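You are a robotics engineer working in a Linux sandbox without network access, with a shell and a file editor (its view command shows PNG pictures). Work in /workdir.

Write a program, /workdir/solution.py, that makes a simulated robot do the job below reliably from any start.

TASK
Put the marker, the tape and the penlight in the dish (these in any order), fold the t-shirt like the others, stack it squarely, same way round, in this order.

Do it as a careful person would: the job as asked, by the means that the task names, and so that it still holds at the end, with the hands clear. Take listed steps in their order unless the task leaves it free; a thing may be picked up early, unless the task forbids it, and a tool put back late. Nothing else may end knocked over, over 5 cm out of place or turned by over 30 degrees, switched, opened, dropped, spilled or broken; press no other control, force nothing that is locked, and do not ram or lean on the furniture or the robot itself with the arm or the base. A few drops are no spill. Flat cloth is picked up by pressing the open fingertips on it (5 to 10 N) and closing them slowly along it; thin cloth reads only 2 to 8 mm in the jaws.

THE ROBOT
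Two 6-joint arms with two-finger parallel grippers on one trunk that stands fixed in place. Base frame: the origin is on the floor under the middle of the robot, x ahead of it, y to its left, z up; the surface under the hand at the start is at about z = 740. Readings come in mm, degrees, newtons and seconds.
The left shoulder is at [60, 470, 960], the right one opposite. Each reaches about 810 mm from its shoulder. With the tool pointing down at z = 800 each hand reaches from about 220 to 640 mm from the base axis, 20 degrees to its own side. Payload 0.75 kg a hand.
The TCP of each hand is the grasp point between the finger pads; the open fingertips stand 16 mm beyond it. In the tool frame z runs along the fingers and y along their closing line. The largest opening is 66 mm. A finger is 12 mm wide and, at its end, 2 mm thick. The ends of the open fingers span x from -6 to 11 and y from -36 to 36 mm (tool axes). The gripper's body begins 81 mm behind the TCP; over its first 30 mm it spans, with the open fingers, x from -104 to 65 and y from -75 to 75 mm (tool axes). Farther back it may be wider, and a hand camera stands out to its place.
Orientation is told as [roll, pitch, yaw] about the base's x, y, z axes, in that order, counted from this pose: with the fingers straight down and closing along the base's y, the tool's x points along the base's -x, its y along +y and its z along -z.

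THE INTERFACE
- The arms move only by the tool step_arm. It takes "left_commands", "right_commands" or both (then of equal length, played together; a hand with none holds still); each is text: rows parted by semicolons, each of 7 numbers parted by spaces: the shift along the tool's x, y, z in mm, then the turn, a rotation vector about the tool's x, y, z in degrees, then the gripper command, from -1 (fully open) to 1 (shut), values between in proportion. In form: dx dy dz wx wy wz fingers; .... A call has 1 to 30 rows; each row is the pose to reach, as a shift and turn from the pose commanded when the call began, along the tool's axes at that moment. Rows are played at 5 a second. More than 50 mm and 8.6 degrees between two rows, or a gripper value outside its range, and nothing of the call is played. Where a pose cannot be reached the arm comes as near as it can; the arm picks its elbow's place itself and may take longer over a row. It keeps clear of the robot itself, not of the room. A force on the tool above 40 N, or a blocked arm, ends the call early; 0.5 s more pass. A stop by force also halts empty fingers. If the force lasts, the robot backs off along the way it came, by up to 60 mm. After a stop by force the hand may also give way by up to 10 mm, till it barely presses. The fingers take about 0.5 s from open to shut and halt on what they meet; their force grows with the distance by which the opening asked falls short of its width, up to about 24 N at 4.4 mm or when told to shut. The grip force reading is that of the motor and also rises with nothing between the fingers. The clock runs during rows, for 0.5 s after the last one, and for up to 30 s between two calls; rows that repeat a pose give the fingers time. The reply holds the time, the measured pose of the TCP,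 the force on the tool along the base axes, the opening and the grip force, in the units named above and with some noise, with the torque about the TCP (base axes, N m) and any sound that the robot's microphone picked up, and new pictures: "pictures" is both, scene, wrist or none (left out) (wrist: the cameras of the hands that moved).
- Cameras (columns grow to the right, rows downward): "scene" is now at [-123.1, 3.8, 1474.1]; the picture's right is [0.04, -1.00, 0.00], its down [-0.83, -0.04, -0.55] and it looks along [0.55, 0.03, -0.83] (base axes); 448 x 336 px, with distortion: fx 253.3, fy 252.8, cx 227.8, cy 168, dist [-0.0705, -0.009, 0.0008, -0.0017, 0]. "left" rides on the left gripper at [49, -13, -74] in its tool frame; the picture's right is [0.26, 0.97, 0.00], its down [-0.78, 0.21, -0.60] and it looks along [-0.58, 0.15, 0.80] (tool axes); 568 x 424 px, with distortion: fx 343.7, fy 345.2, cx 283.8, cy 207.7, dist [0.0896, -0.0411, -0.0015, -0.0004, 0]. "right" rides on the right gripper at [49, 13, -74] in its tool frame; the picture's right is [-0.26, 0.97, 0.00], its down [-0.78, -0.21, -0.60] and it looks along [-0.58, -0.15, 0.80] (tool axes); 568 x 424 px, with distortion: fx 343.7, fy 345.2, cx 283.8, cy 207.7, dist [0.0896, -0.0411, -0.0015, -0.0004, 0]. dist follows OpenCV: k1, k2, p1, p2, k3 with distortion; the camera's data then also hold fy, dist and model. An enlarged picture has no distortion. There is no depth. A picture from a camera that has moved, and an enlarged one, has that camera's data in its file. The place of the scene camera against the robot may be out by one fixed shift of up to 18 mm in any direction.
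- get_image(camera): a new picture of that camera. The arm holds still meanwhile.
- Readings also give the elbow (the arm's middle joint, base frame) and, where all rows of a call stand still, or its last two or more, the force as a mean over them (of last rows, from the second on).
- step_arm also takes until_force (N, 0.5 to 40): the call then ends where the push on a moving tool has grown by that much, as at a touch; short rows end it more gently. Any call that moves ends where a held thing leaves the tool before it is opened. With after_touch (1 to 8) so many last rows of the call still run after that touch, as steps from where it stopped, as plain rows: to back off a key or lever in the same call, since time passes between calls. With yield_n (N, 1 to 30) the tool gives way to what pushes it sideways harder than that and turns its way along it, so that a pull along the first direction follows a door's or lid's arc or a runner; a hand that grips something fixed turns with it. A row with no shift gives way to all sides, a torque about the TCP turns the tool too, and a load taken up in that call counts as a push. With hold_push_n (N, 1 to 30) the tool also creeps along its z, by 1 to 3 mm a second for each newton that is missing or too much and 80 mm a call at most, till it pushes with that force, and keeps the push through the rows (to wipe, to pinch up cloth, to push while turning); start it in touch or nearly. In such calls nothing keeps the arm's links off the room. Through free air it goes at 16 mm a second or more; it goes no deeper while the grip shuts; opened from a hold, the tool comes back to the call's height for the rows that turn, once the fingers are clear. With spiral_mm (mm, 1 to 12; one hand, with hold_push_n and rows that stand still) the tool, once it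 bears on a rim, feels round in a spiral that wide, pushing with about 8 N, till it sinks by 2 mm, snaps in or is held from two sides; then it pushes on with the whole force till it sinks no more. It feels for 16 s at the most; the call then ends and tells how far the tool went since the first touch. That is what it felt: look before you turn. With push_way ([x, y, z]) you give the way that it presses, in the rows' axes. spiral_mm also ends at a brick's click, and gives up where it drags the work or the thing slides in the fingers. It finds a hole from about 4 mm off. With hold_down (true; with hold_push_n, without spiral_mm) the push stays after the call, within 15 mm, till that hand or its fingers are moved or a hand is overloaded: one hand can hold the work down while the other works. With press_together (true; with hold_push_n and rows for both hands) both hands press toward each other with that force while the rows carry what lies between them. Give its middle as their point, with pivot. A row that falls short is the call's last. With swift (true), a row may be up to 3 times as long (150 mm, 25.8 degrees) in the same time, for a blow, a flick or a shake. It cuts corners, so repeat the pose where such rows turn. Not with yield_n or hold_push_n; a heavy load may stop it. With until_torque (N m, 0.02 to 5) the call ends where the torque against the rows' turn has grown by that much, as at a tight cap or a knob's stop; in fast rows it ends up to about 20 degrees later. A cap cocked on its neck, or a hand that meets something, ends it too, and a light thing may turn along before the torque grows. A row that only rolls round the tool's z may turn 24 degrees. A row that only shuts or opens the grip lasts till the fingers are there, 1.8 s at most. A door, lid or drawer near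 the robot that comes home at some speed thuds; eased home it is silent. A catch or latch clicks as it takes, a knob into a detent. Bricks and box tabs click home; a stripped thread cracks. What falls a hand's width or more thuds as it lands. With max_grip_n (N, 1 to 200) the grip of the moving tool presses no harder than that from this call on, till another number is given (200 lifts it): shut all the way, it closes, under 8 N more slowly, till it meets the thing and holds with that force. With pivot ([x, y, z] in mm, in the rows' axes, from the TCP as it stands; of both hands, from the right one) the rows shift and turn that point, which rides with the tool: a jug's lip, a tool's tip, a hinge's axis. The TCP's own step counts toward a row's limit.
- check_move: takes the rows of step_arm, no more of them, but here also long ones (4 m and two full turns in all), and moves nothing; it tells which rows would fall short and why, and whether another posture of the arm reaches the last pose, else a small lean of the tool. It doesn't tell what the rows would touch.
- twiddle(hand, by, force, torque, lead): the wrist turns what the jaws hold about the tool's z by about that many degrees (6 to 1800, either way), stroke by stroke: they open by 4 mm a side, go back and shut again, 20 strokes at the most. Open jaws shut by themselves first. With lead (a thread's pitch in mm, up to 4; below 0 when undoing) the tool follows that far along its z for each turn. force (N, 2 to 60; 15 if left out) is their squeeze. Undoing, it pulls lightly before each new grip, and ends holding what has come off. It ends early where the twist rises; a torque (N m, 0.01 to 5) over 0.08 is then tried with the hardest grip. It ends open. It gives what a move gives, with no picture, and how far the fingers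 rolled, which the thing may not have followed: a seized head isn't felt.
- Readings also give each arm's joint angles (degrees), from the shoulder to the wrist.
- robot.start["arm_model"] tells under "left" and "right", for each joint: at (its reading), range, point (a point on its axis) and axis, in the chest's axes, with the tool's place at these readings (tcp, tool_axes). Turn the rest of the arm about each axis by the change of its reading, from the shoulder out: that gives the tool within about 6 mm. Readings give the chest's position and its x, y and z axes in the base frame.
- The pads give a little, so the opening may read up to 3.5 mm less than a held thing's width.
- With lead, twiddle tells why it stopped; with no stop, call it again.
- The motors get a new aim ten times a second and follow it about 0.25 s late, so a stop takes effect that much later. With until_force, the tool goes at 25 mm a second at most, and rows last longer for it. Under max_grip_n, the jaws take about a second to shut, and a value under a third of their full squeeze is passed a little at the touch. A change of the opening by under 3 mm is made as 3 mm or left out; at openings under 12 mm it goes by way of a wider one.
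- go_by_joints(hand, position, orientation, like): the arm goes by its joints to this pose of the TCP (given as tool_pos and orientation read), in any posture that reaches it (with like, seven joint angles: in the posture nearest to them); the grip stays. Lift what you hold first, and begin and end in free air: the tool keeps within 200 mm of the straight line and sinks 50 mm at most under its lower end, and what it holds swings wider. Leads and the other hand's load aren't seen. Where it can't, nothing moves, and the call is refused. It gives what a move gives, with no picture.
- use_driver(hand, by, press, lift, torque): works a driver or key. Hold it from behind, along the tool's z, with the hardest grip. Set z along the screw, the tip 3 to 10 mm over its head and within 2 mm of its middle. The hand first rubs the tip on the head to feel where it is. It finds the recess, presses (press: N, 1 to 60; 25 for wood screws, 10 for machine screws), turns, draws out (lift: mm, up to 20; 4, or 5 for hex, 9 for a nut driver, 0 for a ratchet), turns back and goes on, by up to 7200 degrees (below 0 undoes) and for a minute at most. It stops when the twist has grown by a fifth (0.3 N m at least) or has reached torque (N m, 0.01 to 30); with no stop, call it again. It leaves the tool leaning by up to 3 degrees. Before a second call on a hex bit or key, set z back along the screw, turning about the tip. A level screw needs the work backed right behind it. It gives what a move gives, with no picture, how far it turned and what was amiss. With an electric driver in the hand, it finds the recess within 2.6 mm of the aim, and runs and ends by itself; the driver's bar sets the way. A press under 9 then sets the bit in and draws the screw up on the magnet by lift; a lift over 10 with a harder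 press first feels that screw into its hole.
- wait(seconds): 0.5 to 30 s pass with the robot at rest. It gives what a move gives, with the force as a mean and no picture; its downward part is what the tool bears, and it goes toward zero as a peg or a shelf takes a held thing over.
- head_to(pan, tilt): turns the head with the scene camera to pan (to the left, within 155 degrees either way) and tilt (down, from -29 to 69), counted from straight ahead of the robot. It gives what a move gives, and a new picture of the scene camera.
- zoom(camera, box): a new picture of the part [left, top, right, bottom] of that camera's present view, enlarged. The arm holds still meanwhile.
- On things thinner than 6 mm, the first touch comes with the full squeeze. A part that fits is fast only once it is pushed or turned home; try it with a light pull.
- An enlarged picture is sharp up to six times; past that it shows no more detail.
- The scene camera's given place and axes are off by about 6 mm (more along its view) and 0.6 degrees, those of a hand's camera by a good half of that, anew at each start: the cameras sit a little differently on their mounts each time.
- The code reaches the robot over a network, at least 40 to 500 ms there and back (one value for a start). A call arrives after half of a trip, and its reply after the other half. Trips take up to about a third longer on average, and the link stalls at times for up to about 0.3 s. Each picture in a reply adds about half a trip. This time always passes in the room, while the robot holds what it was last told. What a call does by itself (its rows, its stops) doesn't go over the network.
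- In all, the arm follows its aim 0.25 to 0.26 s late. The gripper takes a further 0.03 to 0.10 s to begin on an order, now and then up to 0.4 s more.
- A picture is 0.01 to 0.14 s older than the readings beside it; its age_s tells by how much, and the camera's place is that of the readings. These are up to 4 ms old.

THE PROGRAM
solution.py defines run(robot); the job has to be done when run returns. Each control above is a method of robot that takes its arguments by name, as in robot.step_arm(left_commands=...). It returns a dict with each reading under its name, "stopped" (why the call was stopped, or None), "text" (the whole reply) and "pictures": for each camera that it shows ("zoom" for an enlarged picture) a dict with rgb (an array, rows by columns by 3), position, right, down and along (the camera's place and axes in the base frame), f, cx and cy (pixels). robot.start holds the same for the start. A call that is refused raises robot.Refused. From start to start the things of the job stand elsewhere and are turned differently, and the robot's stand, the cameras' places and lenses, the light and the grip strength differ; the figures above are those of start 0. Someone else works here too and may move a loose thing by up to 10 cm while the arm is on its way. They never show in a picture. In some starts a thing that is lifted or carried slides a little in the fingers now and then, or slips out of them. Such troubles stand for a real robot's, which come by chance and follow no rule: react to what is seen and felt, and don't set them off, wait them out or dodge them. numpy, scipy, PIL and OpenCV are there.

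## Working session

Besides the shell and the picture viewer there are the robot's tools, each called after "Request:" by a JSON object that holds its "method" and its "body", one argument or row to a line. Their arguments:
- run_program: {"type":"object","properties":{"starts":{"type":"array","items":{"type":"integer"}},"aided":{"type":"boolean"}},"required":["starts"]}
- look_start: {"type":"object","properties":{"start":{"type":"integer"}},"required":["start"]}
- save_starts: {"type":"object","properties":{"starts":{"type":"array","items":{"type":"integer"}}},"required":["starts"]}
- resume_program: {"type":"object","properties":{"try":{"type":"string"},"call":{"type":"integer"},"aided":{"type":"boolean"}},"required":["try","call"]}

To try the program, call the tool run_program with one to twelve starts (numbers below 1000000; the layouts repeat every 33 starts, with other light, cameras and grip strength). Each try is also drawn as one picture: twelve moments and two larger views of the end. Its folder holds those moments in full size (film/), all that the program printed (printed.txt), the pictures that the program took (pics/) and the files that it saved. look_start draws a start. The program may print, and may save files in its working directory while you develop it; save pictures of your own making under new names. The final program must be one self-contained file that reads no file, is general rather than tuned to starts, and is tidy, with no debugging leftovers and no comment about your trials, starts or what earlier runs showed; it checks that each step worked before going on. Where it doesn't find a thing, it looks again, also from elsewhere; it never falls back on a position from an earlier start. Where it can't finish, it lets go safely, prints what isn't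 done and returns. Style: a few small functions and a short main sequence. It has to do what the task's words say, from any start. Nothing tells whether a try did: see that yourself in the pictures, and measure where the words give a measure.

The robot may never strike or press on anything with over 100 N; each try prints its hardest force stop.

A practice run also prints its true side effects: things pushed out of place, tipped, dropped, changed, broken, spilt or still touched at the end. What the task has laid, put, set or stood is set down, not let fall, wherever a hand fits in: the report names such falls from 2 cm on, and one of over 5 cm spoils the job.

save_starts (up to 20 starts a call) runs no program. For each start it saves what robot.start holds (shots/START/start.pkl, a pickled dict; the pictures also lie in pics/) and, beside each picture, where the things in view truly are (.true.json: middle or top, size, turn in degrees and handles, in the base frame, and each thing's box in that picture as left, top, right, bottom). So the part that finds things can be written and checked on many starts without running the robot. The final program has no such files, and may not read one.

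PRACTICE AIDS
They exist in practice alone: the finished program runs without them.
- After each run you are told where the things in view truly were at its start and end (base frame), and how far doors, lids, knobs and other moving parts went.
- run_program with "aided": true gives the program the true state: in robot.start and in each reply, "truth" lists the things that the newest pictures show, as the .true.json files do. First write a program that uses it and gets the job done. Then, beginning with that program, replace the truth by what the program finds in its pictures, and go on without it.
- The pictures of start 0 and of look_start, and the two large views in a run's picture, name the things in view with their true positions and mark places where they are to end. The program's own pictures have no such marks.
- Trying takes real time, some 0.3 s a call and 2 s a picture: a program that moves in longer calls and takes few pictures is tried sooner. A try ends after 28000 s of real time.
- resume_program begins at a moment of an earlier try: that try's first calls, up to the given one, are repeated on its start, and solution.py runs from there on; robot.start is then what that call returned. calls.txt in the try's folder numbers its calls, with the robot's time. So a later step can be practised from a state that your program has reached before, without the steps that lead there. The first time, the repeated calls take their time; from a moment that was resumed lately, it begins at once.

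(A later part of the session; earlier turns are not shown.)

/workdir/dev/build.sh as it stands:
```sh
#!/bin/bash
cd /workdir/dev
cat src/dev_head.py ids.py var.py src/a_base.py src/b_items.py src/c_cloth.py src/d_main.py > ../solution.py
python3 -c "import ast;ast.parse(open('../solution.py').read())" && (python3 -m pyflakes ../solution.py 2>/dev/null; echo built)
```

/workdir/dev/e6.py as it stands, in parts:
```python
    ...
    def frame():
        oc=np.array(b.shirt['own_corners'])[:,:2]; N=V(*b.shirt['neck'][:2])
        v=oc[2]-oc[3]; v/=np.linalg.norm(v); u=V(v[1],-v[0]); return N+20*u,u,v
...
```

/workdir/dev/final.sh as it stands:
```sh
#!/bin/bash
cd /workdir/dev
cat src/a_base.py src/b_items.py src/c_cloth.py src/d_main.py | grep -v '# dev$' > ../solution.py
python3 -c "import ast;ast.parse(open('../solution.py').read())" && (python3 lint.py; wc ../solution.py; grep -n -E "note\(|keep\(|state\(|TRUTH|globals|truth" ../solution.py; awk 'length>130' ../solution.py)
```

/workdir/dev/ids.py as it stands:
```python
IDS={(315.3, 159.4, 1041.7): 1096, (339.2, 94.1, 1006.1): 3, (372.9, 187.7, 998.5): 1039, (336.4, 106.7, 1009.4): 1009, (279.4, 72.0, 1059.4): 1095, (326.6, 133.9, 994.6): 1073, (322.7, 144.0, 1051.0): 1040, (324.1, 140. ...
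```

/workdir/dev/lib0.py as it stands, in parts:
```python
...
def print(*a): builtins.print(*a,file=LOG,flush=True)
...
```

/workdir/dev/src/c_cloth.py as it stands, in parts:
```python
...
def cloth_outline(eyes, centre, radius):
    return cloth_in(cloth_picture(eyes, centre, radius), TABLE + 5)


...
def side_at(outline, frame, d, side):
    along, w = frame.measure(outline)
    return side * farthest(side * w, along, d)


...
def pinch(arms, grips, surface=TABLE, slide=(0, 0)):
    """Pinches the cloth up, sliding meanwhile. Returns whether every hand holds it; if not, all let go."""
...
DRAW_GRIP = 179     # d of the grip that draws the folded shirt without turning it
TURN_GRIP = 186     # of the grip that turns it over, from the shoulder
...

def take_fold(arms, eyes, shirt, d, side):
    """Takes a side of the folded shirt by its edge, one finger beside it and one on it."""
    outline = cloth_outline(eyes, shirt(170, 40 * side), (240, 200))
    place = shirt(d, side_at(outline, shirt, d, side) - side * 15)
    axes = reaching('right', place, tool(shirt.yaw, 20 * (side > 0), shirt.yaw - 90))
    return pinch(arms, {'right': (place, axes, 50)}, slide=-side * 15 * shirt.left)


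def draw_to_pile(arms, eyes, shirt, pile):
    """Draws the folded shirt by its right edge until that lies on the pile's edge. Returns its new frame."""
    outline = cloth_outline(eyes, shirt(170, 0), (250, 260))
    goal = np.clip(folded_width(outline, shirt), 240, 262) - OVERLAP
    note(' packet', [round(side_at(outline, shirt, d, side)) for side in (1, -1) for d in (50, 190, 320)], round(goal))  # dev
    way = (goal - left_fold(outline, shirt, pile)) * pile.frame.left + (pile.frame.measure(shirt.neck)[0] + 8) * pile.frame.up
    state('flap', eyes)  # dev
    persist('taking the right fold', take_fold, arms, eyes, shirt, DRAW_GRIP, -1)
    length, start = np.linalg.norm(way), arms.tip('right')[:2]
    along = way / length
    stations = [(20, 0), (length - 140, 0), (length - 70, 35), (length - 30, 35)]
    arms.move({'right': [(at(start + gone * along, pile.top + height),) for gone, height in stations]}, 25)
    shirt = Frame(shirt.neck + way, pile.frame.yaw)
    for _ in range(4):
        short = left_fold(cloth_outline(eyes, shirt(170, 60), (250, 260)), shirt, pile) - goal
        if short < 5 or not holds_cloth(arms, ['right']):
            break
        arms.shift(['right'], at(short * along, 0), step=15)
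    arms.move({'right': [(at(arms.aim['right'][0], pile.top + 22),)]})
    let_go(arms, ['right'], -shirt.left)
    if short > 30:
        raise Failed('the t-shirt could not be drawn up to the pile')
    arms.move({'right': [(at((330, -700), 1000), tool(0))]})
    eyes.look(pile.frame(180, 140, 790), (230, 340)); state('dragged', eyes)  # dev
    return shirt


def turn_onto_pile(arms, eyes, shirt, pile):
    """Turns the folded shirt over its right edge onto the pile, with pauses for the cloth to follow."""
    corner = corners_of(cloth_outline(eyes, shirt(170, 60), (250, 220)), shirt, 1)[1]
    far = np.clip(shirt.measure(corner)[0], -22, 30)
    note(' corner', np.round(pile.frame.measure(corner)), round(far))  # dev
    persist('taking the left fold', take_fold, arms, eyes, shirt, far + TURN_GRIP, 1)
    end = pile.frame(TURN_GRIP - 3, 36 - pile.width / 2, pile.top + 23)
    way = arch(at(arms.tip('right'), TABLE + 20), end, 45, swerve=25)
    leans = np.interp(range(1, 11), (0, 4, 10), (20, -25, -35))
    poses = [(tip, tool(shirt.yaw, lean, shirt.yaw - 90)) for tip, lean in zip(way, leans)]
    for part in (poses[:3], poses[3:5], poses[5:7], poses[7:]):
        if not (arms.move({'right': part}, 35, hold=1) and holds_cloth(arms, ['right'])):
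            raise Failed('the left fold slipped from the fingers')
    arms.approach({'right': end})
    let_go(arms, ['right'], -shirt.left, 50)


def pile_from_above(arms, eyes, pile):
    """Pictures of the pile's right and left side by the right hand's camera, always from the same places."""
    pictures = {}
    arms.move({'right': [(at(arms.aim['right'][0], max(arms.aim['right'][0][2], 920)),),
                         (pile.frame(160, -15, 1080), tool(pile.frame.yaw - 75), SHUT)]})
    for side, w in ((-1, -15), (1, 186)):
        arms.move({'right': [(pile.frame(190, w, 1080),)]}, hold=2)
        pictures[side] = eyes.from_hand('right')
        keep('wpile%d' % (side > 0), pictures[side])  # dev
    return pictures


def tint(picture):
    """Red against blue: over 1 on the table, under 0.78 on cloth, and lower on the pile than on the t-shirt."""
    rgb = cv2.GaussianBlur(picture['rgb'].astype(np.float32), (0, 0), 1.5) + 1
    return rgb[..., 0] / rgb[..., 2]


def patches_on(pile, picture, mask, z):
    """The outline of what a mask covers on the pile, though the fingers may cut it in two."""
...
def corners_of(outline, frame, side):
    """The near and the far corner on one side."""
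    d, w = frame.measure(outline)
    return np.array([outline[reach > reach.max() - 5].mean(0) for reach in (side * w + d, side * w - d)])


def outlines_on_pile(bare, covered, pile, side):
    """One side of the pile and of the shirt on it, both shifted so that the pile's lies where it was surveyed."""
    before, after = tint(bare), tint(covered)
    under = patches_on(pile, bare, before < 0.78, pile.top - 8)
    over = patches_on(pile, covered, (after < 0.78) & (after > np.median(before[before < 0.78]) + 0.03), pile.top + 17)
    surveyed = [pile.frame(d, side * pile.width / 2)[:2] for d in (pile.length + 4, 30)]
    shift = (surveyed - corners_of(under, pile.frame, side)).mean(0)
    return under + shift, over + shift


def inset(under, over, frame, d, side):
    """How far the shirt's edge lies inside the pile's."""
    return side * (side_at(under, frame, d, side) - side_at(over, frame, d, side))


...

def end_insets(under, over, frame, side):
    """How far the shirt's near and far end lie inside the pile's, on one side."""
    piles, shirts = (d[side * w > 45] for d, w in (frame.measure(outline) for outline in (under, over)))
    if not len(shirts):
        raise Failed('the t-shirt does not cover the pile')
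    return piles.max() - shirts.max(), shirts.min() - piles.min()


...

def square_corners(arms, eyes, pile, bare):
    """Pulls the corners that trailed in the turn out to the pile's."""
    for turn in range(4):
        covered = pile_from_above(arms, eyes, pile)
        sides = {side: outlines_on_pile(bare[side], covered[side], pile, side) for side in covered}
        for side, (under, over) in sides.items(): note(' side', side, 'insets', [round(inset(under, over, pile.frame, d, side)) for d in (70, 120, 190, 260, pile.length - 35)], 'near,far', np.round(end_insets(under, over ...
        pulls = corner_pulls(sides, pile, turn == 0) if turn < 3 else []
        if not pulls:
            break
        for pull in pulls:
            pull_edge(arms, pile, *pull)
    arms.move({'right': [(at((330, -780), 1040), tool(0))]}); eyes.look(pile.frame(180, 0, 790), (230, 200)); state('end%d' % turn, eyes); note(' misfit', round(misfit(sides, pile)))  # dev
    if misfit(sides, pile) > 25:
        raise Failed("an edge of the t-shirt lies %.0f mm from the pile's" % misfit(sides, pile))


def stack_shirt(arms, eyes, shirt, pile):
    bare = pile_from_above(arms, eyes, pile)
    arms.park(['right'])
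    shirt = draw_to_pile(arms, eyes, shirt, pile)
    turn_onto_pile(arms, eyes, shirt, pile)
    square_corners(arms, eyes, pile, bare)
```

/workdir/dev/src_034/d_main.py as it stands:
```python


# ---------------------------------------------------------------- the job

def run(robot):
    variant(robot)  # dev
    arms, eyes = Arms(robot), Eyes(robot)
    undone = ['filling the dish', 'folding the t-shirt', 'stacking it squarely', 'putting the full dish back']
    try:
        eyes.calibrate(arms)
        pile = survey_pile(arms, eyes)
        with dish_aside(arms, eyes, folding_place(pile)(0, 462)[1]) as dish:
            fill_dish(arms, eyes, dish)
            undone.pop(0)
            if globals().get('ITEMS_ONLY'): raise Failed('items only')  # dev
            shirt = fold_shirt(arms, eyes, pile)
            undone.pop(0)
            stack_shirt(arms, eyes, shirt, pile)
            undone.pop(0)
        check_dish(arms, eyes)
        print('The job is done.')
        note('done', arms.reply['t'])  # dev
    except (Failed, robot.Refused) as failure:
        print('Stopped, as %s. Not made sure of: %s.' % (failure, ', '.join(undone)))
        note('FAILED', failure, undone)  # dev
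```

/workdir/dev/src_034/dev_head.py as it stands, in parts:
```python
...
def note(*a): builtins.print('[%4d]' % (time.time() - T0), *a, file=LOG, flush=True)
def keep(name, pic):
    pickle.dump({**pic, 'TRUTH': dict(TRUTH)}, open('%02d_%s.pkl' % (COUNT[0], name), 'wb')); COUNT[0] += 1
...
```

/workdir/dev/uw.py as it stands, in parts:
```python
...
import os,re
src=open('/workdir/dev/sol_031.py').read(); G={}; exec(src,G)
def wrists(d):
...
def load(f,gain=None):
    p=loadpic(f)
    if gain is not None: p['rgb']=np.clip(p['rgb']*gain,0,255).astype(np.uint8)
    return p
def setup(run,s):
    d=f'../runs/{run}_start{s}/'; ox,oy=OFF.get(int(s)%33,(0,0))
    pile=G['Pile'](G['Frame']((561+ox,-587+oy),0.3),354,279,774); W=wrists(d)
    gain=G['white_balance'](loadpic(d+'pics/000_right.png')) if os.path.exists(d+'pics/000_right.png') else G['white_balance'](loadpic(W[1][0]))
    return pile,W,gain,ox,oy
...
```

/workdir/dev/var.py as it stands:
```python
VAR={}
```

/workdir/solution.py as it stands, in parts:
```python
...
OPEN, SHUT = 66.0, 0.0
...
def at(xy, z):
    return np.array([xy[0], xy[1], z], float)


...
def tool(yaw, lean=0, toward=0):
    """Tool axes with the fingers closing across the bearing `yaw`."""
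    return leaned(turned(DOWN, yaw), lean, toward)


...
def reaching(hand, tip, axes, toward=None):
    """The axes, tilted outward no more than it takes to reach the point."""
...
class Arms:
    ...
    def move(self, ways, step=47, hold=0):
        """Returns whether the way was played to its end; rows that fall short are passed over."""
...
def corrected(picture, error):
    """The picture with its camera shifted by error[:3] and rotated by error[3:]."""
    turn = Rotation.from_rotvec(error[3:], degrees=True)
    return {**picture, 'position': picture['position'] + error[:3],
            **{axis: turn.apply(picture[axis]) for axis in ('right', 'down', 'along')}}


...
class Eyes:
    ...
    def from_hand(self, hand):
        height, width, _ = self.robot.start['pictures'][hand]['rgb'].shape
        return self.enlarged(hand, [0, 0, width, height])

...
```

```bash
cd /workdir/dev; python3 - <<'E'
import re
p='src/c_cloth.py'; s=open(p).read()
old=s[s.index('def outlines_on_pile'):s.index('def inset(')]
new='''def view_error(bare, pile, side):
    """How the hand's camera is truly turned from where it is read, by the pile's corners on one side."""
    z = pile.top - 8
    seen = corners_of(patches_on(pile, bare, tint(bare) < 0.78, z), pile.frame, side)
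    surveyed = [pile.frame(d, side * pile.width / 2) for d in (pile.length + 4, 30)]
    return Rotation.align_vectors(*([at(corner, z) - bare['position'] for corner in corners] for corners in (surveyed, seen)))[0]


def hand_trim(arms, eyes, pile):
    """The turn about the right tool's own axes that sets it truly as it is meant to stand."""
    error = view_error(pile_from_above(arms, eyes, pile, np.eye(3))[-1], pile, -1)
    axes = arms.axes('right')
    note(' trim', np.round(axes.T @ error.as_rotvec(degrees=True), 1))  # dev
    return axes.T @ error.as_matrix().T @ axes


def outlines_on_pile(bare, covered, pile, side):
    """The outlines of the pile and of the shirt on it, as seen from above one side."""
    error = np.r_[0, 0, 0, view_error(bare, pile, side).as_rotvec(degrees=True)]
    before, after = tint(bare), tint(covered)
    shirt = (after < 0.78) & (after > np.median(before[before < 0.78]) + 0.03)
    return (patches_on(pile, corrected(bare, error), before < 0.78, pile.top - 8),
            patches_on(pile, corrected(covered, error), shirt, pile.top + 17))


'''
s=s.replace(old,new)
old=s[s.index('def pile_from_above'):s.index('def tint(')]
new='''def pile_from_above(arms, eyes, pile, trim):
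    """Pictures of the pile's right and left side by the right hand's camera, always from the same places."""
    pictures, tip, above = {}, arms.aim['right'][0], pile.frame(160, -15, 1080)
    arms.move({'right': [(at(tip, max(tip[2], 920)),), (above, tool(pile.frame.yaw - 75) @ trim, SHUT)]}, hold=1)
    trailing = arms.tip('right') - above
    for side, w in ((-1, -30), (1, 186)):
        arms.move({'right': [(pile.frame(190, w, 1080) - trailing,)]}, hold=2)
        pictures[side] = eyes.from_hand('right')
        keep('wpile%d' % (side > 0), pictures[side])  # dev
    return pictures


'''
s=s.replace(old,new)
s=s.replace('''def take_fold(arms, eyes, shirt, d, side):
    """Takes a side of the folded shirt by its edge, one finger beside it and one on it."""
    outline = cloth_outline(eyes, shirt(170, 40 * side), (240, 200))
    place = shirt(d, side_at(outline, shirt, d, side) - side * 15)
    axes = reaching('right', place, tool(shirt.yaw, 20 * (side > 0), shirt.yaw - 90))
    return pinch(arms, {'right': (place, axes, 50)}, slide=-side * 15 * shirt.left)
''','''def take_fold(arms, eyes, shirt, d, side, axes):
    """Takes a side of the folded shirt by its edge, one finger beside it and one on it."""
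    outline = cloth_outline(eyes, shirt(170, 40 * side), (240, 200))
    place = shirt(d, side_at(outline, shirt, d, side) - side * 15)
    return pinch(arms, {'right': (place, reaching('right', place, axes), 50)}, slide=-side * 15 * shirt.left)
''')
s=s.replace("shirt, DRAW_GRIP, -1)","shirt, DRAW_GRIP, -1, tool(shirt.yaw))")
s=s.replace('''def turn_onto_pile(arms, eyes, shirt, pile):
    """Turns the folded shirt over its right edge onto the pile, with pauses for the cloth to follow."""
''','''def turn_onto_pile(arms, eyes, shirt, pile, trim):
    """Turns the folded shirt over its right edge onto the pile, with pauses for the cloth to follow.

    The cloth swings round the fingertips' edge, so a hand that is askew would lay it down askew."""
    trim = trim @ Rotation.from_euler('y', globals().get('PITCH', 0), degrees=True).as_matrix()  # dev
''')
s=s.replace("shirt, far + TURN_GRIP, 1)","shirt, far + TURN_GRIP, 1,\n            tool(shirt.yaw, 20, shirt.yaw - 90) @ trim)")
s=s.replace("poses = [(tip, tool(shirt.yaw, lean, shirt.yaw - 90)) for","poses = [(tip, tool(shirt.yaw, lean, shirt.yaw - 90) @ trim) for")
s=s.replace("def square_corners(arms, eyes, pile, bare):","def square_corners(arms, eyes, pile, bare, trim):")
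s=s.replace("covered = pile_from_above(arms, eyes, pile)","covered = pile_from_above(arms, eyes, pile, trim)")
s=s.replace("""    bare = pile_from_above(arms, eyes, pile)
""","""    trim = hand_trim(arms, eyes, pile)
    bare = pile_from_above(arms, eyes, pile, trim)
""")
s=s.replace("turn_onto_pile(arms, eyes, shirt, pile)\n    square_corners(arms, eyes, pile, bare)","turn_onto_pile(arms, eyes, shirt, pile, trim)\n    square_corners(arms, eyes, pile, bare, trim)")
open(p,'w').write(s)
E
diff src_034/c_cloth.py src/c_cloth.py | head -120; ./final.sh; cp ../solution.py sol_new.py; cp sol_034.py ../solution.py
cat > /tmp/cmp.py <<'E'
import sys, math; sys.path.insert(0,'/workdir/dev')
from uw import *
N={}; exec(open('/workdir/dev/sol_new.py').read(),N)
for d in sorted(glob.glob('../runs/03[24]_start*')):
    run,s=re.match(r'.*/(\d+)_start(\d+)',d).groups()
    pile,W,gain,ox,oy=setup(run,s); txt=''
    for side in (-1,1):
        b=load(W[side][0],gain); c=load(W[side][min(2,len(W[side])-1)],gain)
        e=N['view_error'](b,pile,side).as_rotvec(degrees=True); txt+=' | %s'%np.round(N['tool'](-75).T@e,1)
        for M in (G,N):
            u,o=M['outlines_on_pile'](b,c,pile,side)
            txt+=' %s'%[round(x) for x in [M['inset'](u,o,pile.frame,70,side),M['inset'](u,o,pile.frame,310,side),*M['end_insets'](u,o,pile.frame,side)]]
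        cs=N['corners_of'](u,pile.frame,side); txt+=' len%d'%np.linalg.norm(cs[0]-cs[1])
    print(s,'%2d'%(int(s)%33),txt.replace(', ',','))
E
python3 /tmp/cmp.py
```

```text
307c307
< def take_fold(arms, eyes, shirt, d, side):
---
> def take_fold(arms, eyes, shirt, d, side, axes):
311,312c311
<     axes = reaching('right', place, tool(shirt.yaw, 20 * (side > 0), shirt.yaw - 90))
<     return pinch(arms, {'right': (place, axes, 50)}, slide=-side * 15 * shirt.left)
---
>     return pinch(arms, {'right': (place, reaching('right', place, axes), 50)}, slide=-side * 15 * shirt.left)
322c321
<     persist('taking the right fold', take_fold, arms, eyes, shirt, DRAW_GRIP, -1)
---
>     persist('taking the right fold', take_fold, arms, eyes, shirt, DRAW_GRIP, -1, tool(shirt.yaw))
342,343c341,345
< def turn_onto_pile(arms, eyes, shirt, pile):
<     """Turns the folded shirt over its right edge onto the pile, with pauses for the cloth to follow."""
---
> def turn_onto_pile(arms, eyes, shirt, pile, trim):
>     """Turns the folded shirt over its right edge onto the pile, with pauses for the cloth to follow.
> 
>     The cloth swings round the fingertips' edge, so a hand that is askew would lay it down askew."""
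>     trim = trim @ Rotation.from_euler('y', globals().get('PITCH', 0), degrees=True).as_matrix()  # dev
347c349,350
<     persist('taking the left fold', take_fold, arms, eyes, shirt, far + TURN_GRIP, 1)
---
>     persist('taking the left fold', take_fold, arms, eyes, shirt, far + TURN_GRIP, 1,
>             tool(shirt.yaw, 20, shirt.yaw - 90) @ trim)
351c354
<     poses = [(tip, tool(shirt.yaw, lean, shirt.yaw - 90)) for tip, lean in zip(way, leans)]
---
>     poses = [(tip, tool(shirt.yaw, lean, shirt.yaw - 90) @ trim) for tip, lean in zip(way, leans)]
359c362
< def pile_from_above(arms, eyes, pile):
---
> def pile_from_above(arms, eyes, pile, trim):
361,365c364,368
<     pictures = {}
<     arms.move({'right': [(at(arms.aim['right'][0], max(arms.aim['right'][0][2], 920)),),
<                          (pile.frame(160, -15, 1080), tool(pile.frame.yaw - 75), SHUT)]})
<     for side, w in ((-1, -15), (1, 186)):
<         arms.move({'right': [(pile.frame(190, w, 1080),)]}, hold=2)
---
>     pictures, tip, above = {}, arms.aim['right'][0], pile.frame(160, -15, 1080)
>     arms.move({'right': [(at(tip, max(tip[2], 920)),), (above, tool(pile.frame.yaw - 75) @ trim, SHUT)]}, hold=1)
>     trailing = arms.tip('right') - above
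>     for side, w in ((-1, -30), (1, 186)):
>         arms.move({'right': [(pile.frame(190, w, 1080) - trailing,)]}, hold=2)
393a397,412
> def view_error(bare, pile, side):
>     """How the hand's camera is truly turned from where it is read, by the pile's corners on one side."""
>     z = pile.top - 8
>     seen = corners_of(patches_on(pile, bare, tint(bare) < 0.78, z), pile.frame, side)
>     surveyed = [pile.frame(d, side * pile.width / 2) for d in (pile.length + 4, 30)]
>     return Rotation.align_vectors(*([at(corner, z) - bare['position'] for corner in corners] for corners in (surveyed, seen)))[0]
> 
> 
> def hand_trim(arms, eyes, pile):
>     """The turn about the right tool's own axes that sets it truly as it is meant to stand."""
>     error = view_error(pile_from_above(arms, eyes, pile, np.eye(3))[-1], pile, -1)
>     axes = arms.axes('right')
>     note(' trim', np.round(axes.T @ error.as_rotvec(degrees=True), 1))  # dev
>     return axes.T @ error.as_matrix().T @ axes
> 
> 
395c414,415
<     """One side of the pile and of the shirt on it, both shifted so that the pile's lies where it was surveyed."""
---
>     """The outlines of the pile and of the shirt on it, as seen from above one side."""
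>     error = np.r_[0, 0, 0, view_error(bare, pile, side).as_rotvec(degrees=True)]
397,401c417,419
<     under = patches_on(pile, bare, before < 0.78, pile.top - 8)
<     over = patches_on(pile, covered, (after < 0.78) & (after > np.median(before[before < 0.78]) + 0.03), pile.top + 17)
<     surveyed = [pile.frame(d, side * pile.width / 2)[:2] for d in (pile.length + 4, 30)]
<     shift = (surveyed - corners_of(under, pile.frame, side)).mean(0)
<     return under + shift, over + shift
---
>     shirt = (after < 0.78) & (after > np.median(before[before < 0.78]) + 0.03)
>     return (patches_on(pile, corrected(bare, error), before < 0.78, pile.top - 8),
>             patches_on(pile, corrected(covered, error), shirt, pile.top + 17))
480c498
< def square_corners(arms, eyes, pile, bare):
---
> def square_corners(arms, eyes, pile, bare, trim):
483c501
<         covered = pile_from_above(arms, eyes, pile)
---
>         covered = pile_from_above(arms, eyes, pile, trim)
497c515,516
<     bare = pile_from_above(arms, eyes, pile)
---
>     trim = hand_trim(arms, eyes, pile)
>     bare = pile_from_above(arms, eyes, pile, trim)
500,501c519,520
<     turn_onto_pile(arms, eyes, shirt, pile)
<     square_corners(arms, eyes, pile, bare)
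---
>     turn_onto_pile(arms, eyes, shirt, pile, trim)
>     square_corners(arms, eyes, pile, bare, trim)
unused top set()
unused methods Failed []
unused methods Frame []
unused methods Arms []
unused methods Eyes []
 1218  7351 57184 ../solution.py
2015  2  | [-0.5  1.2  6.4] [5,-5,13,-18] [6,-7,10,-10] len327 | [-0.2  2.5  7. ] [-2,-12,-5,-15] [-1,-11,-2,-13] len320
2025 12  | [ 0.8 -0.6  1.3] [-4,-2,9,-4] [-3,-2,8,-4] len316 | [0.2 1.2 2. ] [-5,-8,-1,-12] [-4,-8,1,-11] len310
2026 13  | [ 0.3 -2.   2. ] [3,-5,4,-3] [4,-4,1,-2] len318 | [-1.1 -0.1  2.6] [-5,-16,-9,-10] [-5,-16,-7,-9] len312
2027 14  | [1.5 0.  1.6] [0,-1,-2,-8] [1,-1,-3,-8] len323 | [1.4 1.  2.2] [-7,-16,-4,-11] [-7,-17,0,-11] len317
2028 15  | [-0.5  0.   1.9] [-5,6,3,-8] [-5,6,1,-7] len318 | [-0.8  2.1  2.6] [-7,-9,-2,-12] [-5,-7,0,-11] len311
2029 16  | [ 1.5 -0.1 -1.8] [-3,-11,4,-9] [-3,-11,7,-10] len312 | [ 0.4  1.4 -1.2] [-7,-10,3,-10] [-6,-9,1,-10] len308
2030 17  | [ 0.9 -2.7 -1.9] [-2,-4,6,-7] [-1,-2,6,-8] len323 | [-1.2 -1.  -1.3] [-5,3,-2,-7] [-6,2,-4,-7] len317
2031 18  | [ 0.9  0.8 -1.8] [-3,-4,-2,-7] [-3,-4,1,-8] len317 | [ 0.9  1.8 -1.4] [-6,-8,-7,-4] [-5,-7,-9,-5] len311
2032 19  | [0.5 2.6 1.7] [-11,6,11,-12] [-11,6,11,-9] len316 | [1.4 3.7 2.5] [-7,-8,-7,-14] [-4,-5,-4,-13] len311
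2033 20  | [ 2.3 -5.3  0.6] [1,2,0,-5] [3,4,-1,-6] len320 | [-1.5 -3.2  0.9] [-3,-4,-5,-11] [-4,-6,-4,-11] len315
2034 21  | [-3.  -0.3 -2.9] [3,-14,4,-14] [3,-13,4,-14] len319 | [-2.9  4.3 -2.2] [-4,-27,12,-10] [-5,-23,10,-9] len309
2035 22  | [ 2.   0.5 -3.9] [-4,0,-4,-4] [-3,0,-1,-6] len321 | [ 1.4  1.5 -3.4] [-1,1,1,-9] [0,2,-3,-10] len314
2036 23  | [ 3.7 -6.1 -0.6] [10,7,-3,-9] [14,9,-5,-11] len319 | [-1.3 -4.7  0.1] [-4,1,2,-6] [-5,-1,2,-6] len313
2037 24  | [ 2.7 -3.6 -1.8] [1,0,-1,-3] [3,2,-1,-4] len320 | [-0.3 -2.8 -1.3] [-7,-4,-11,-8] [-9,-6,-12,-9] len316
2038 25  | [-1.6  2.   1.5] [21,-13,11,-7] [18,-13,9,-7] len316 | [-0.1  5.   2.1] [6,2,9,-9] [9,5,10,-8] len307
2039 26  | [ 1.7 -5.   1.4] [6,2,-1,5] [9,3,-1,4] len322 | [-1.7 -3.4  2.2] [-3,4,-12,-6] [-6,1,-12,-6] len316
2040 27  | [ 0.8 -0.4 -0.3] [-4,0,7,-2] [-4,0,8,-3] len318 | [0.3 1.4 0.1] [-3,2,-3,-11] [-2,3,-3,-11] len311
2041 28  | [ 0.3 -0.8  2. ] [0,-3,1,-4] [0,-4,1,-4] len320 | [-0.3  1.1  2.8] [2,15,-15,-5] [2,15,-14,-4] len312
2042 29  | [ 0.  -2.6 -2.5] [8,-1,4,-9] [8,0,4,-10] len320 | [-1.6  0.3 -2.1] [1,10,-2,-11] [2,10,-6,-11] len312
2043 30  | [-0.3 -2.2  1.1] [-3,-9,10,-10] [-2,-9,7,-10] len314 | [-1.9  0.4  1.6] [-1,2,0,-11] [0,2,0,-10] len308
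2044 31  | [-0.9 -0.6 -1.6] [1,3,5,-8] [1,3,5,-7] len323 | [-1.4  2.2 -1.1] [0,-7,1,-10] [1,-5,-1,-9] len315
2045 32  | [-1.2  2.3  1.6] [-5,-5,7,-10] [-6,-6,6,-8] len309 | [-0.2  4.5  2.1] [-9,-6,4,-11] [-6,-3,6,-9] len303
2048  2  | [-0.7  0.4  6.1] [12,-5,13,-14] [12,-6,5,-7] len320 | [-0.5  1.9  6.8] [-4,-8,-1,-9] [-4,-6,2,-9] len314
2067 21  | [-3.1 -1.  -3.3] [-2,10,12,-11] [-2,10,11,-10] len316 | [-3.   3.7 -2.7] [-7,2,11,-11] [-6,4,10,-9] len305
```

```bash
cd /workdir/dev; echo "VAR={s:{'PITCH':2.5} for s in (1079,1047,1043,1063,1012,1041)}" > var.py; ./build.sh; python3 mock.py 2; tail -5 /tmp/mock/log.txt | cut -c1-200; grep trim /tmp/mock/log.txt; python3 -c "
exec(open('ids.py').read()); print([s for s in (1026,1049,1048,1009,1058,1031,1079,1047,1043,1063,1012,1041) if s not in IDS.values()])"
```

```text
built
Stopped, as an edge of the t-shirt lies 59 mm from the pile's. Not made sure of: stacking it squarely, putting the full dish back.
2 155 241.00000000000014
[   0]  side 1 insets [6, 6, -3, -52, 5] near,far [30. 16.]
[   0] end3 {'cor': [[526, -438, 793], [191, -448, 797], [193, -677, 777], [507, -723, 799]]} None
[   0]  misfit 59
[   0] dish [300. 300.] 0 0 [  0. -71.] [  0. -71.] None
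[   0] FAILED an edge of the t-shirt lies 59 mm from the pile's ['stacking it squarely', 'putting the full dish back']
[   0]  trim [ 1.  -4.6  0.8]
[]
```

Request:
{"method": "run_program", "body": {
  "starts": [1026,1049,1048,1009,1058,1031,1079,1047,1043,1063,1012,1041],
  "aided": true
}}

```text
start 1026: the program ran to its end; ended at 539 s after 318 calls; force stops 0; side effects: none; picture: runs/035_start1026/film.png
truly, at the start (base frame, mm): marker middle [372.0, -355.0, 751.0], turned -23.0 degrees; dish top [417.0, 321.0, 744.0], turned -78.0 degrees; tape middle [497.0, -373.0, 753.0], turned -81.0 degrees; penlight middle [583.0, 362.0, 749.0], turned -50.0 degrees; work t-shirt middle [590.0, -58.0, 750.0], its own corners (two of the hem, then the upper outer ends) [[352.0, -292.0, 742.0], [281.0, 175.0, 750.0], [669.0, 280.0, 747.0], [779.0, -398.0, 744.0]], the middle of its top edge [823.0, -59.0, 742.0], 73% lying open; dish middle [417.0, 321.0, 755.0], turned -78.0 degrees
truly, at the end (base frame, mm): marker middle [428.0, 283.0, 755.0], turned -168.0 degrees; dish top [418.0, 321.0, 744.0], turned -78.0 degrees; tape middle [470.0, 337.0, 757.0], turned 11.0 degrees; penlight middle [379.0, 350.0, 753.0], turned 14.0 degrees; work t-shirt middle [460.0, -585.0, 793.0], its own corners (two of the hem, then the upper outer ends) [[588.0, -473.0, 790.0], [565.0, -700.0, 803.0], [490.0, -541.0, 791.0], [460.0, -523.0, 784.0]], the middle of its top edge [644.0, -596.0, 781.0], 27% lying open; folded t-shirt middle [481.0, -587.0, 769.0], turned -88.0 degrees; folded t-shirt middle [498.0, -592.0, 749.0], turned -90.0 degrees
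The job is done.

start 1049: the program ran to its end; ended at 334 s after 285 calls; force stops 1, the hardest at 44 N; side effects: none; picture: runs/035_start1049/film.png
truly, at the start (base frame, mm): marker middle [328.0, -330.0, 751.0], turned 0.0 degrees; dish top [303.0, 278.0, 744.0], turned -97.0 degrees; tape middle [451.0, -357.0, 753.0], turned -76.0 degrees; penlight middle [481.0, 327.0, 749.0], turned -32.0 degrees; work t-shirt middle [490.0, -58.0, 750.0], its own corners (two of the hem, then the upper outer ends) [[252.0, -292.0, 742.0], [181.0, 175.0, 750.0], [569.0, 280.0, 747.0], [679.0, -398.0, 744.0]], the middle of its top edge [723.0, -59.0, 742.0], 73% lying open; dish middle [303.0, 278.0, 755.0], turned -97.0 degrees
truly, at the end (base frame, mm): marker middle [313.0, 237.0, 755.0], turned -169.0 degrees; dish top [314.0, 277.0, 744.0], turned -88.0 degrees; tape middle [367.0, 283.0, 757.0], turned 4.0 degrees; penlight middle [284.0, 312.0, 753.0], turned 9.0 degrees; work t-shirt middle [370.0, -579.0, 794.0], its own corners (two of the hem, then the upper outer ends) [[494.0, -456.0, 794.0], [489.0, -702.0, 795.0], [382.0, -558.0, 786.0], [366.0, -525.0, 781.0]], the middle of its top edge [550.0, -585.0, 781.0], 27% lying open; folded t-shirt middle [382.0, -585.0, 769.0], turned -88.0 degrees; folded t-shirt middle [400.0, -591.0, 749.0], turned -91.0 degrees
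The job is done.

start 1048: the program ran to its end; ended at 342 s after 295 calls; force stops 0; side effects: none; picture: runs/035_start1048/film.png
truly, at the start (base frame, mm): marker middle [290.0, -348.0, 751.0], turned -24.0 degrees; dish top [303.0, 329.0, 744.0], turned -79.0 degrees; tape middle [474.0, -357.0, 753.0], turned -89.0 degrees; penlight middle [563.0, 376.0, 749.0], turned 133.0 degrees; work t-shirt middle [490.0, -58.0, 750.0], its own corners (two of the hem, then the upper outer ends) [[252.0, -292.0, 742.0], [181.0, 175.0, 750.0], [569.0, 280.0, 747.0], [679.0, -398.0, 744.0]], the middle of its top edge [723.0, -59.0, 742.0], 73% lying open; dish middle [303.0, 329.0, 755.0], turned -79.0 degrees
truly, at the end (base frame, mm): marker middle [308.0, 295.0, 755.0], turned -171.0 degrees; dish top [301.0, 332.0, 744.0], turned -80.0 degrees; tape middle [352.0, 351.0, 757.0], turned 8.0 degrees; penlight middle [263.0, 366.0, 753.0], turned -172.0 degrees; work t-shirt middle [381.0, -595.0, 792.0], its own corners (two of the hem, then the upper outer ends) [[510.0, -483.0, 796.0], [482.0, -719.0, 800.0], [420.0, -540.0, 782.0], [373.0, -542.0, 783.0]], the middle of its top edge [569.0, -596.0, 780.0], 28% lying open; folded t-shirt middle [381.0, -585.0, 769.0], turned -88.0 degrees; folded t-shirt middle [400.0, -591.0, 749.0], turned -91.0 degrees
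The job is done.

start 1009: the program ran to its end; ended at 348 s after 296 calls; force stops 0; side effects: none; picture: runs/035_start1009/film.png
truly, at the start (base frame, mm): marker middle [424.0, -338.0, 751.0], turned 23.0 degrees; dish top [347.0, 307.0, 744.0], turned -87.0 degrees; tape middle [532.0, -342.0, 753.0], turned -86.0 degrees; penlight middle [519.0, 437.0, 749.0], turned 56.0 degrees; work t-shirt middle [540.0, -58.0, 750.0], its own corners (two of the hem, then the upper outer ends) [[302.0, -292.0, 742.0], [231.0, 175.0, 750.0], [619.0, 280.0, 747.0], [729.0, -398.0, 744.0]], the middle of its top edge [773.0, -59.0, 742.0], 73% lying open; dish middle [347.0, 307.0, 755.0], turned -87.0 degrees
truly, at the end (base frame, mm): marker middle [338.0, 266.0, 755.0], turned -179.0 degrees; dish top [342.0, 306.0, 744.0], turned -89.0 degrees; tape middle [393.0, 313.0, 757.0], turned -1.0 degrees; penlight middle [313.0, 345.0, 753.0], turned 3.0 degrees; work t-shirt middle [429.0, -579.0, 793.0], its own corners (two of the hem, then the upper outer ends) [[556.0, -458.0, 813.0], [537.0, -690.0, 793.0], [464.0, -550.0, 780.0], [434.0, -487.0, 781.0]], the middle of its top edge [614.0, -560.0, 781.0], 30% lying open; folded t-shirt middle [434.0, -586.0, 769.0], turned -89.0 degrees; folded t-shirt middle [452.0, -592.0, 749.0], turned -91.0 degrees
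The job is done.

start 1058: the program ran to its end; ended at 505 s after 320 calls; force stops 1, the hardest at 40 N; side effects: none; picture: runs/035_start1058/film.png
truly, at the start (base frame, mm): marker middle [390.0, -339.0, 751.0], turned 3.0 degrees; dish top [413.0, 285.0, 744.0], turned -76.0 degrees; tape middle [511.0, -370.0, 753.0], turned -51.0 degrees; penlight middle [606.0, 350.0, 749.0], turned 158.0 degrees; work t-shirt middle [590.0, -58.0, 750.0], its own corners (two of the hem, then the upper outer ends) [[352.0, -292.0, 742.0], [281.0, 175.0, 750.0], [669.0, 280.0, 747.0], [779.0, -398.0, 744.0]], the middle of its top edge [823.0, -59.0, 742.0], 73% lying open; dish middle [413.0, 285.0, 755.0], turned -76.0 degrees
truly, at the end (base frame, mm): marker middle [409.0, 254.0, 755.0], turned -173.0 degrees; dish top [408.0, 289.0, 744.0], turned -78.0 degrees; tape middle [457.0, 312.0, 757.0], turned -167.0 degrees; penlight middle [374.0, 329.0, 753.0], turned -161.0 degrees; work t-shirt middle [473.0, -589.0, 793.0], its own corners (two of the hem, then the upper outer ends) [[584.0, -495.0, 800.0], [586.0, -683.0, 790.0], [476.0, -562.0, 784.0], [475.0, -536.0, 788.0]], the middle of its top edge [657.0, -603.0, 781.0], 28% lying open; folded t-shirt middle [482.0, -585.0, 769.0], turned -89.0 degrees; folded t-shirt middle [500.0, -592.0, 749.0], turned -91.0 degrees
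The job is done.

start 1031: the program ran to its end; ended at 387 s after 298 calls; force stops 0; side effects: none; picture: runs/035_start1031/film.png
truly, at the start (base frame, mm): marker middle [296.0, -342.0, 751.0], turned -32.0 degrees; dish top [356.0, 277.0, 744.0], turned -100.0 degrees; tape middle [476.0, -343.0, 753.0], turned -84.0 degrees; penlight middle [559.0, 372.0, 749.0], turned -119.0 degrees; work t-shirt middle [490.0, -58.0, 750.0], its own corners (two of the hem, then the upper outer ends) [[252.0, -292.0, 742.0], [181.0, 175.0, 750.0], [569.0, 280.0, 747.0], [679.0, -398.0, 744.0]], the middle of its top edge [723.0, -59.0, 742.0], 73% lying open; dish middle [356.0, 277.0, 755.0], turned -100.0 degrees
truly, at the end (base frame, mm): marker middle [350.0, 237.0, 755.0], turned 172.0 degrees; dish top [355.0, 278.0, 744.0], turned -99.0 degrees; tape middle [408.0, 271.0, 757.0], turned -11.0 degrees; penlight middle [331.0, 315.0, 753.0], turned 170.0 degrees; work t-shirt middle [375.0, -589.0, 793.0], its own corners (two of the hem, then the upper outer ends) [[483.0, -483.0, 802.0], [505.0, -712.0, 788.0], [384.0, -557.0, 785.0], [372.0, -520.0, 782.0]], the middle of its top edge [563.0, -605.0, 781.0], 28% lying open; folded t-shirt middle [382.0, -586.0, 769.0], turned -89.0 degrees; folded t-shirt middle [400.0, -592.0, 749.0], turned -91.0 degrees
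The job is done.

start 1079: the program ran to its end; ended at 394 s after 282 calls; force stops 0; side effects: none; picture: runs/035_start1079/film.png
truly, at the start (base frame, mm): marker middle [297.0, -334.0, 751.0], turned -24.0 degrees; dish top [292.0, 337.0, 744.0], turned -87.0 degrees; tape middle [429.0, -359.0, 753.0], turned -105.0 degrees; penlight middle [433.0, 276.0, 749.0], turned -62.0 degrees; work t-shirt middle [490.0, -58.0, 750.0], its own corners (two of the hem, then the upper outer ends) [[252.0, -292.0, 742.0], [181.0, 175.0, 750.0], [569.0, 280.0, 747.0], [679.0, -398.0, 744.0]], the middle of its top edge [723.0, -59.0, 742.0], 73% lying open; dish middle [292.0, 337.0, 755.0], turned -87.0 degrees; folded t-shirt middle [382.0, -586.0, 769.0], turned -89.0 degrees; folded t-shirt middle [400.0, -593.0, 749.0], turned -91.0 degrees
truly, at the end (base frame, mm): marker middle [289.0, 291.0, 755.0], turned 180.0 degrees; dish top [286.0, 333.0, 744.0], turned -89.0 degrees; tape middle [341.0, 340.0, 757.0], turned -2.0 degrees; penlight middle [255.0, 368.0, 753.0], turned 0.0 degrees; work t-shirt middle [363.0, -581.0, 793.0], its own corners (two of the hem, then the upper outer ends) [[487.0, -463.0, 798.0], [477.0, -689.0, 786.0], [387.0, -541.0, 782.0], [362.0, -531.0, 787.0]], the middle of its top edge [543.0, -595.0, 781.0], 28% lying open; folded t-shirt middle [381.0, -587.0, 769.0], turned -88.0 degrees; folded t-shirt middle [399.0, -592.0, 749.0], turned -91.0 degrees
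The job is done.

start 1047: the program ran to its end; ended at 349 s after 291 calls; force stops 0; side effects: none; picture: runs/035_start1047/film.png
truly, at the start (base frame, mm): marker middle [272.0, -314.0, 751.0], turned 12.0 degrees; dish top [309.0, 366.0, 744.0], turned -91.0 degrees; tape middle [461.0, -319.0, 753.0], turned -104.0 degrees; penlight middle [492.0, 413.0, 749.0], turned -72.0 degrees; work t-shirt middle [490.0, -8.0, 750.0], its own corners (two of the hem, then the upper outer ends) [[252.0, -242.0, 742.0], [181.0, 225.0, 750.0], [569.0, 330.0, 747.0], [679.0, -348.0, 744.0]], the middle of its top edge [723.0, -9.0, 742.0], 73% lying open; dish middle [309.0, 366.0, 755.0], turned -91.0 degrees
truly, at the end (base frame, mm): marker middle [314.0, 325.0, 755.0], turned -179.0 degrees; dish top [313.0, 364.0, 744.0], turned -89.0 degrees; tape middle [368.0, 366.0, 757.0], turned -3.0 degrees; penlight middle [281.0, 400.0, 753.0], turned 1.0 degrees; work t-shirt middle [368.0, -538.0, 793.0], its own corners (two of the hem, then the upper outer ends) [[486.0, -416.0, 800.0], [481.0, -655.0, 789.0], [389.0, -486.0, 784.0], [370.0, -489.0, 791.0]], the middle of its top edge [552.0, -547.0, 781.0], 28% lying open; folded t-shirt middle [380.0, -535.0, 769.0], turned -88.0 degrees; folded t-shirt middle [398.0, -541.0, 749.0], turned -91.0 degrees; dish middle [313.0, 364.0, 755.0], turned -89.0 degrees
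The job is done.

start 1043: the program ran to its end; ended at 335 s after 281 calls; force stops 0; side effects: none; picture: runs/035_start1043/film.png
truly, at the start (base frame, mm): marker middle [279.0, -379.0, 751.0], turned -5.0 degrees; dish top [302.0, 288.0, 744.0], turned -109.0 degrees; tape middle [401.0, -389.0, 753.0], turned -107.0 degrees; penlight middle [442.0, 269.0, 749.0], turned -94.0 degrees; work t-shirt middle [490.0, -108.0, 750.0], its own corners (two of the hem, then the upper outer ends) [[252.0, -342.0, 742.0], [181.0, 125.0, 750.0], [569.0, 230.0, 747.0], [679.0, -448.0, 744.0]], the middle of its top edge [723.0, -109.0, 742.0], 73% lying open; dish middle [302.0, 288.0, 755.0], turned -109.0 degrees; folded t-shirt middle [382.0, -636.0, 769.0], turned -89.0 degrees; folded t-shirt middle [400.0, -643.0, 749.0], turned -91.0 degrees
truly, at the end (base frame, mm): marker middle [278.0, 247.0, 755.0], turned 160.0 degrees; dish top [295.0, 285.0, 744.0], turned -109.0 degrees; tape middle [343.0, 278.0, 757.0], turned -21.0 degrees; penlight middle [276.0, 330.0, 753.0], turned -20.0 degrees; work t-shirt middle [364.0, -639.0, 794.0], its own corners (two of the hem, then the upper outer ends) [[469.0, -518.0, 803.0], [468.0, -746.0, 789.0], [380.0, -591.0, 782.0], [378.0, -592.0, 788.0]], the middle of its top edge [544.0, -653.0, 781.0], 27% lying open; folded t-shirt middle [380.0, -635.0, 769.0], turned -88.0 degrees; folded t-shirt middle [398.0, -641.0, 749.0], turned -91.0 degrees
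The job is done.

start 1063: the program ran to its end; ended at 407 s after 316 calls; force stops 0; side effects: none; picture: runs/035_start1063/film.png
truly, at the start (base frame, mm): marker middle [269.0, -334.0, 751.0], turned -2.0 degrees; dish top [297.0, 370.0, 744.0], turned -84.0 degrees; tape middle [453.0, -322.0, 753.0], turned -82.0 degrees; penlight middle [487.0, 429.0, 749.0], turned 98.0 degrees; work t-shirt middle [490.0, -8.0, 750.0], its own corners (two of the hem, then the upper outer ends) [[252.0, -242.0, 742.0], [181.0, 225.0, 750.0], [569.0, 330.0, 747.0], [679.0, -348.0, 744.0]], the middle of its top edge [723.0, -9.0, 742.0], 73% lying open; dish middle [297.0, 370.0, 755.0], turned -84.0 degrees
truly, at the end (base frame, mm): marker middle [299.0, 336.0, 755.0], turned -174.0 degrees; dish top [298.0, 373.0, 744.0], turned -84.0 degrees; tape middle [351.0, 385.0, 757.0], turned 3.0 degrees; penlight middle [271.0, 411.0, 753.0], turned -174.0 degrees; work t-shirt middle [367.0, -534.0, 793.0], its own corners (two of the hem, then the upper outer ends) [[495.0, -417.0, 792.0], [485.0, -638.0, 787.0], [385.0, -494.0, 792.0], [363.0, -460.0, 783.0]], the middle of its top edge [550.0, -537.0, 781.0], 28% lying open; folded t-shirt middle [382.0, -535.0, 769.0], turned -88.0 degrees; folded t-shirt middle [400.0, -541.0, 749.0], turned -91.0 degrees; dish middle [298.0, 373.0, 755.0], turned -84.0 degrees
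The job is done.

start 1012: the program ran to its end; ended at 392 s after 316 calls; force stops 0; side effects: none; picture: runs/035_start1012/film.png
truly, at the start (base frame, mm): marker middle [380.0, -272.0, 751.0], turned 8.0 degrees; dish top [349.0, 351.0, 744.0], turned -102.0 degrees; tape middle [529.0, -307.0, 753.0], turned -95.0 degrees; penlight middle [512.0, 366.0, 749.0], turned -100.0 degrees; work t-shirt middle [540.0, -8.0, 750.0], its own corners (two of the hem, then the upper outer ends) [[302.0, -242.0, 742.0], [231.0, 225.0, 750.0], [619.0, 330.0, 747.0], [729.0, -348.0, 744.0]], the middle of its top edge [773.0, -9.0, 742.0], 73% lying open; dish middle [349.0, 351.0, 755.0], turned -102.0 degrees
truly, at the end (base frame, mm): marker middle [323.0, 316.0, 755.0], turned 164.0 degrees; dish top [340.0, 353.0, 744.0], turned -104.0 degrees; tape middle [388.0, 351.0, 757.0], turned -15.0 degrees; penlight middle [319.0, 399.0, 753.0], turned -14.0 degrees; work t-shirt middle [423.0, -544.0, 792.0], its own corners (two of the hem, then the upper outer ends) [[540.0, -421.0, 797.0], [550.0, -654.0, 787.0], [454.0, -487.0, 786.0], [420.0, -495.0, 789.0]], the middle of its top edge [610.0, -548.0, 781.0], 28% lying open; folded t-shirt middle [432.0, -535.0, 769.0], turned -89.0 degrees; folded t-shirt middle [450.0, -542.0, 749.0], turned -91.0 degrees
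The job is done.

start 1041: the program ran to its end; ended at 440 s after 298 calls; force stops 0; side effects: none; picture: runs/035_start1041/film.png
truly, at the start (base frame, mm): marker middle [337.0, -314.0, 751.0], turned -22.0 degrees; dish top [346.0, 349.0, 744.0], turned -96.0 degrees; tape middle [471.0, -299.0, 753.0], turned -82.0 degrees; penlight middle [560.0, 404.0, 749.0], turned 80.0 degrees; work t-shirt middle [540.0, -8.0, 750.0], its own corners (two of the hem, then the upper outer ends) [[302.0, -242.0, 742.0], [231.0, 225.0, 750.0], [619.0, 330.0, 747.0], [729.0, -348.0, 744.0]], the middle of its top edge [773.0, -9.0, 742.0], 73% lying open; dish middle [346.0, 349.0, 755.0], turned -96.0 degrees; folded t-shirt middle [432.0, -536.0, 769.0], turned -89.0 degrees; folded t-shirt middle [450.0, -543.0, 749.0], turned -91.0 degrees
truly, at the end (base frame, mm): marker middle [343.0, 304.0, 755.0], turned 174.0 degrees; dish top [342.0, 348.0, 744.0], turned -96.0 degrees; tape middle [396.0, 346.0, 757.0], turned -7.0 degrees; penlight middle [318.0, 387.0, 753.0], turned -8.0 degrees; work t-shirt middle [423.0, -536.0, 792.0], its own corners (two of the hem, then the upper outer ends) [[544.0, -410.0, 803.0], [530.0, -650.0, 791.0], [455.0, -498.0, 787.0], [419.0, -463.0, 780.0]], the middle of its top edge [611.0, -538.0, 781.0], 30% lying open; folded t-shirt middle [432.0, -535.0, 769.0], turned -89.0 degrees; folded t-shirt middle [450.0, -541.0, 749.0], turned -91.0 degrees
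The job is done.
```

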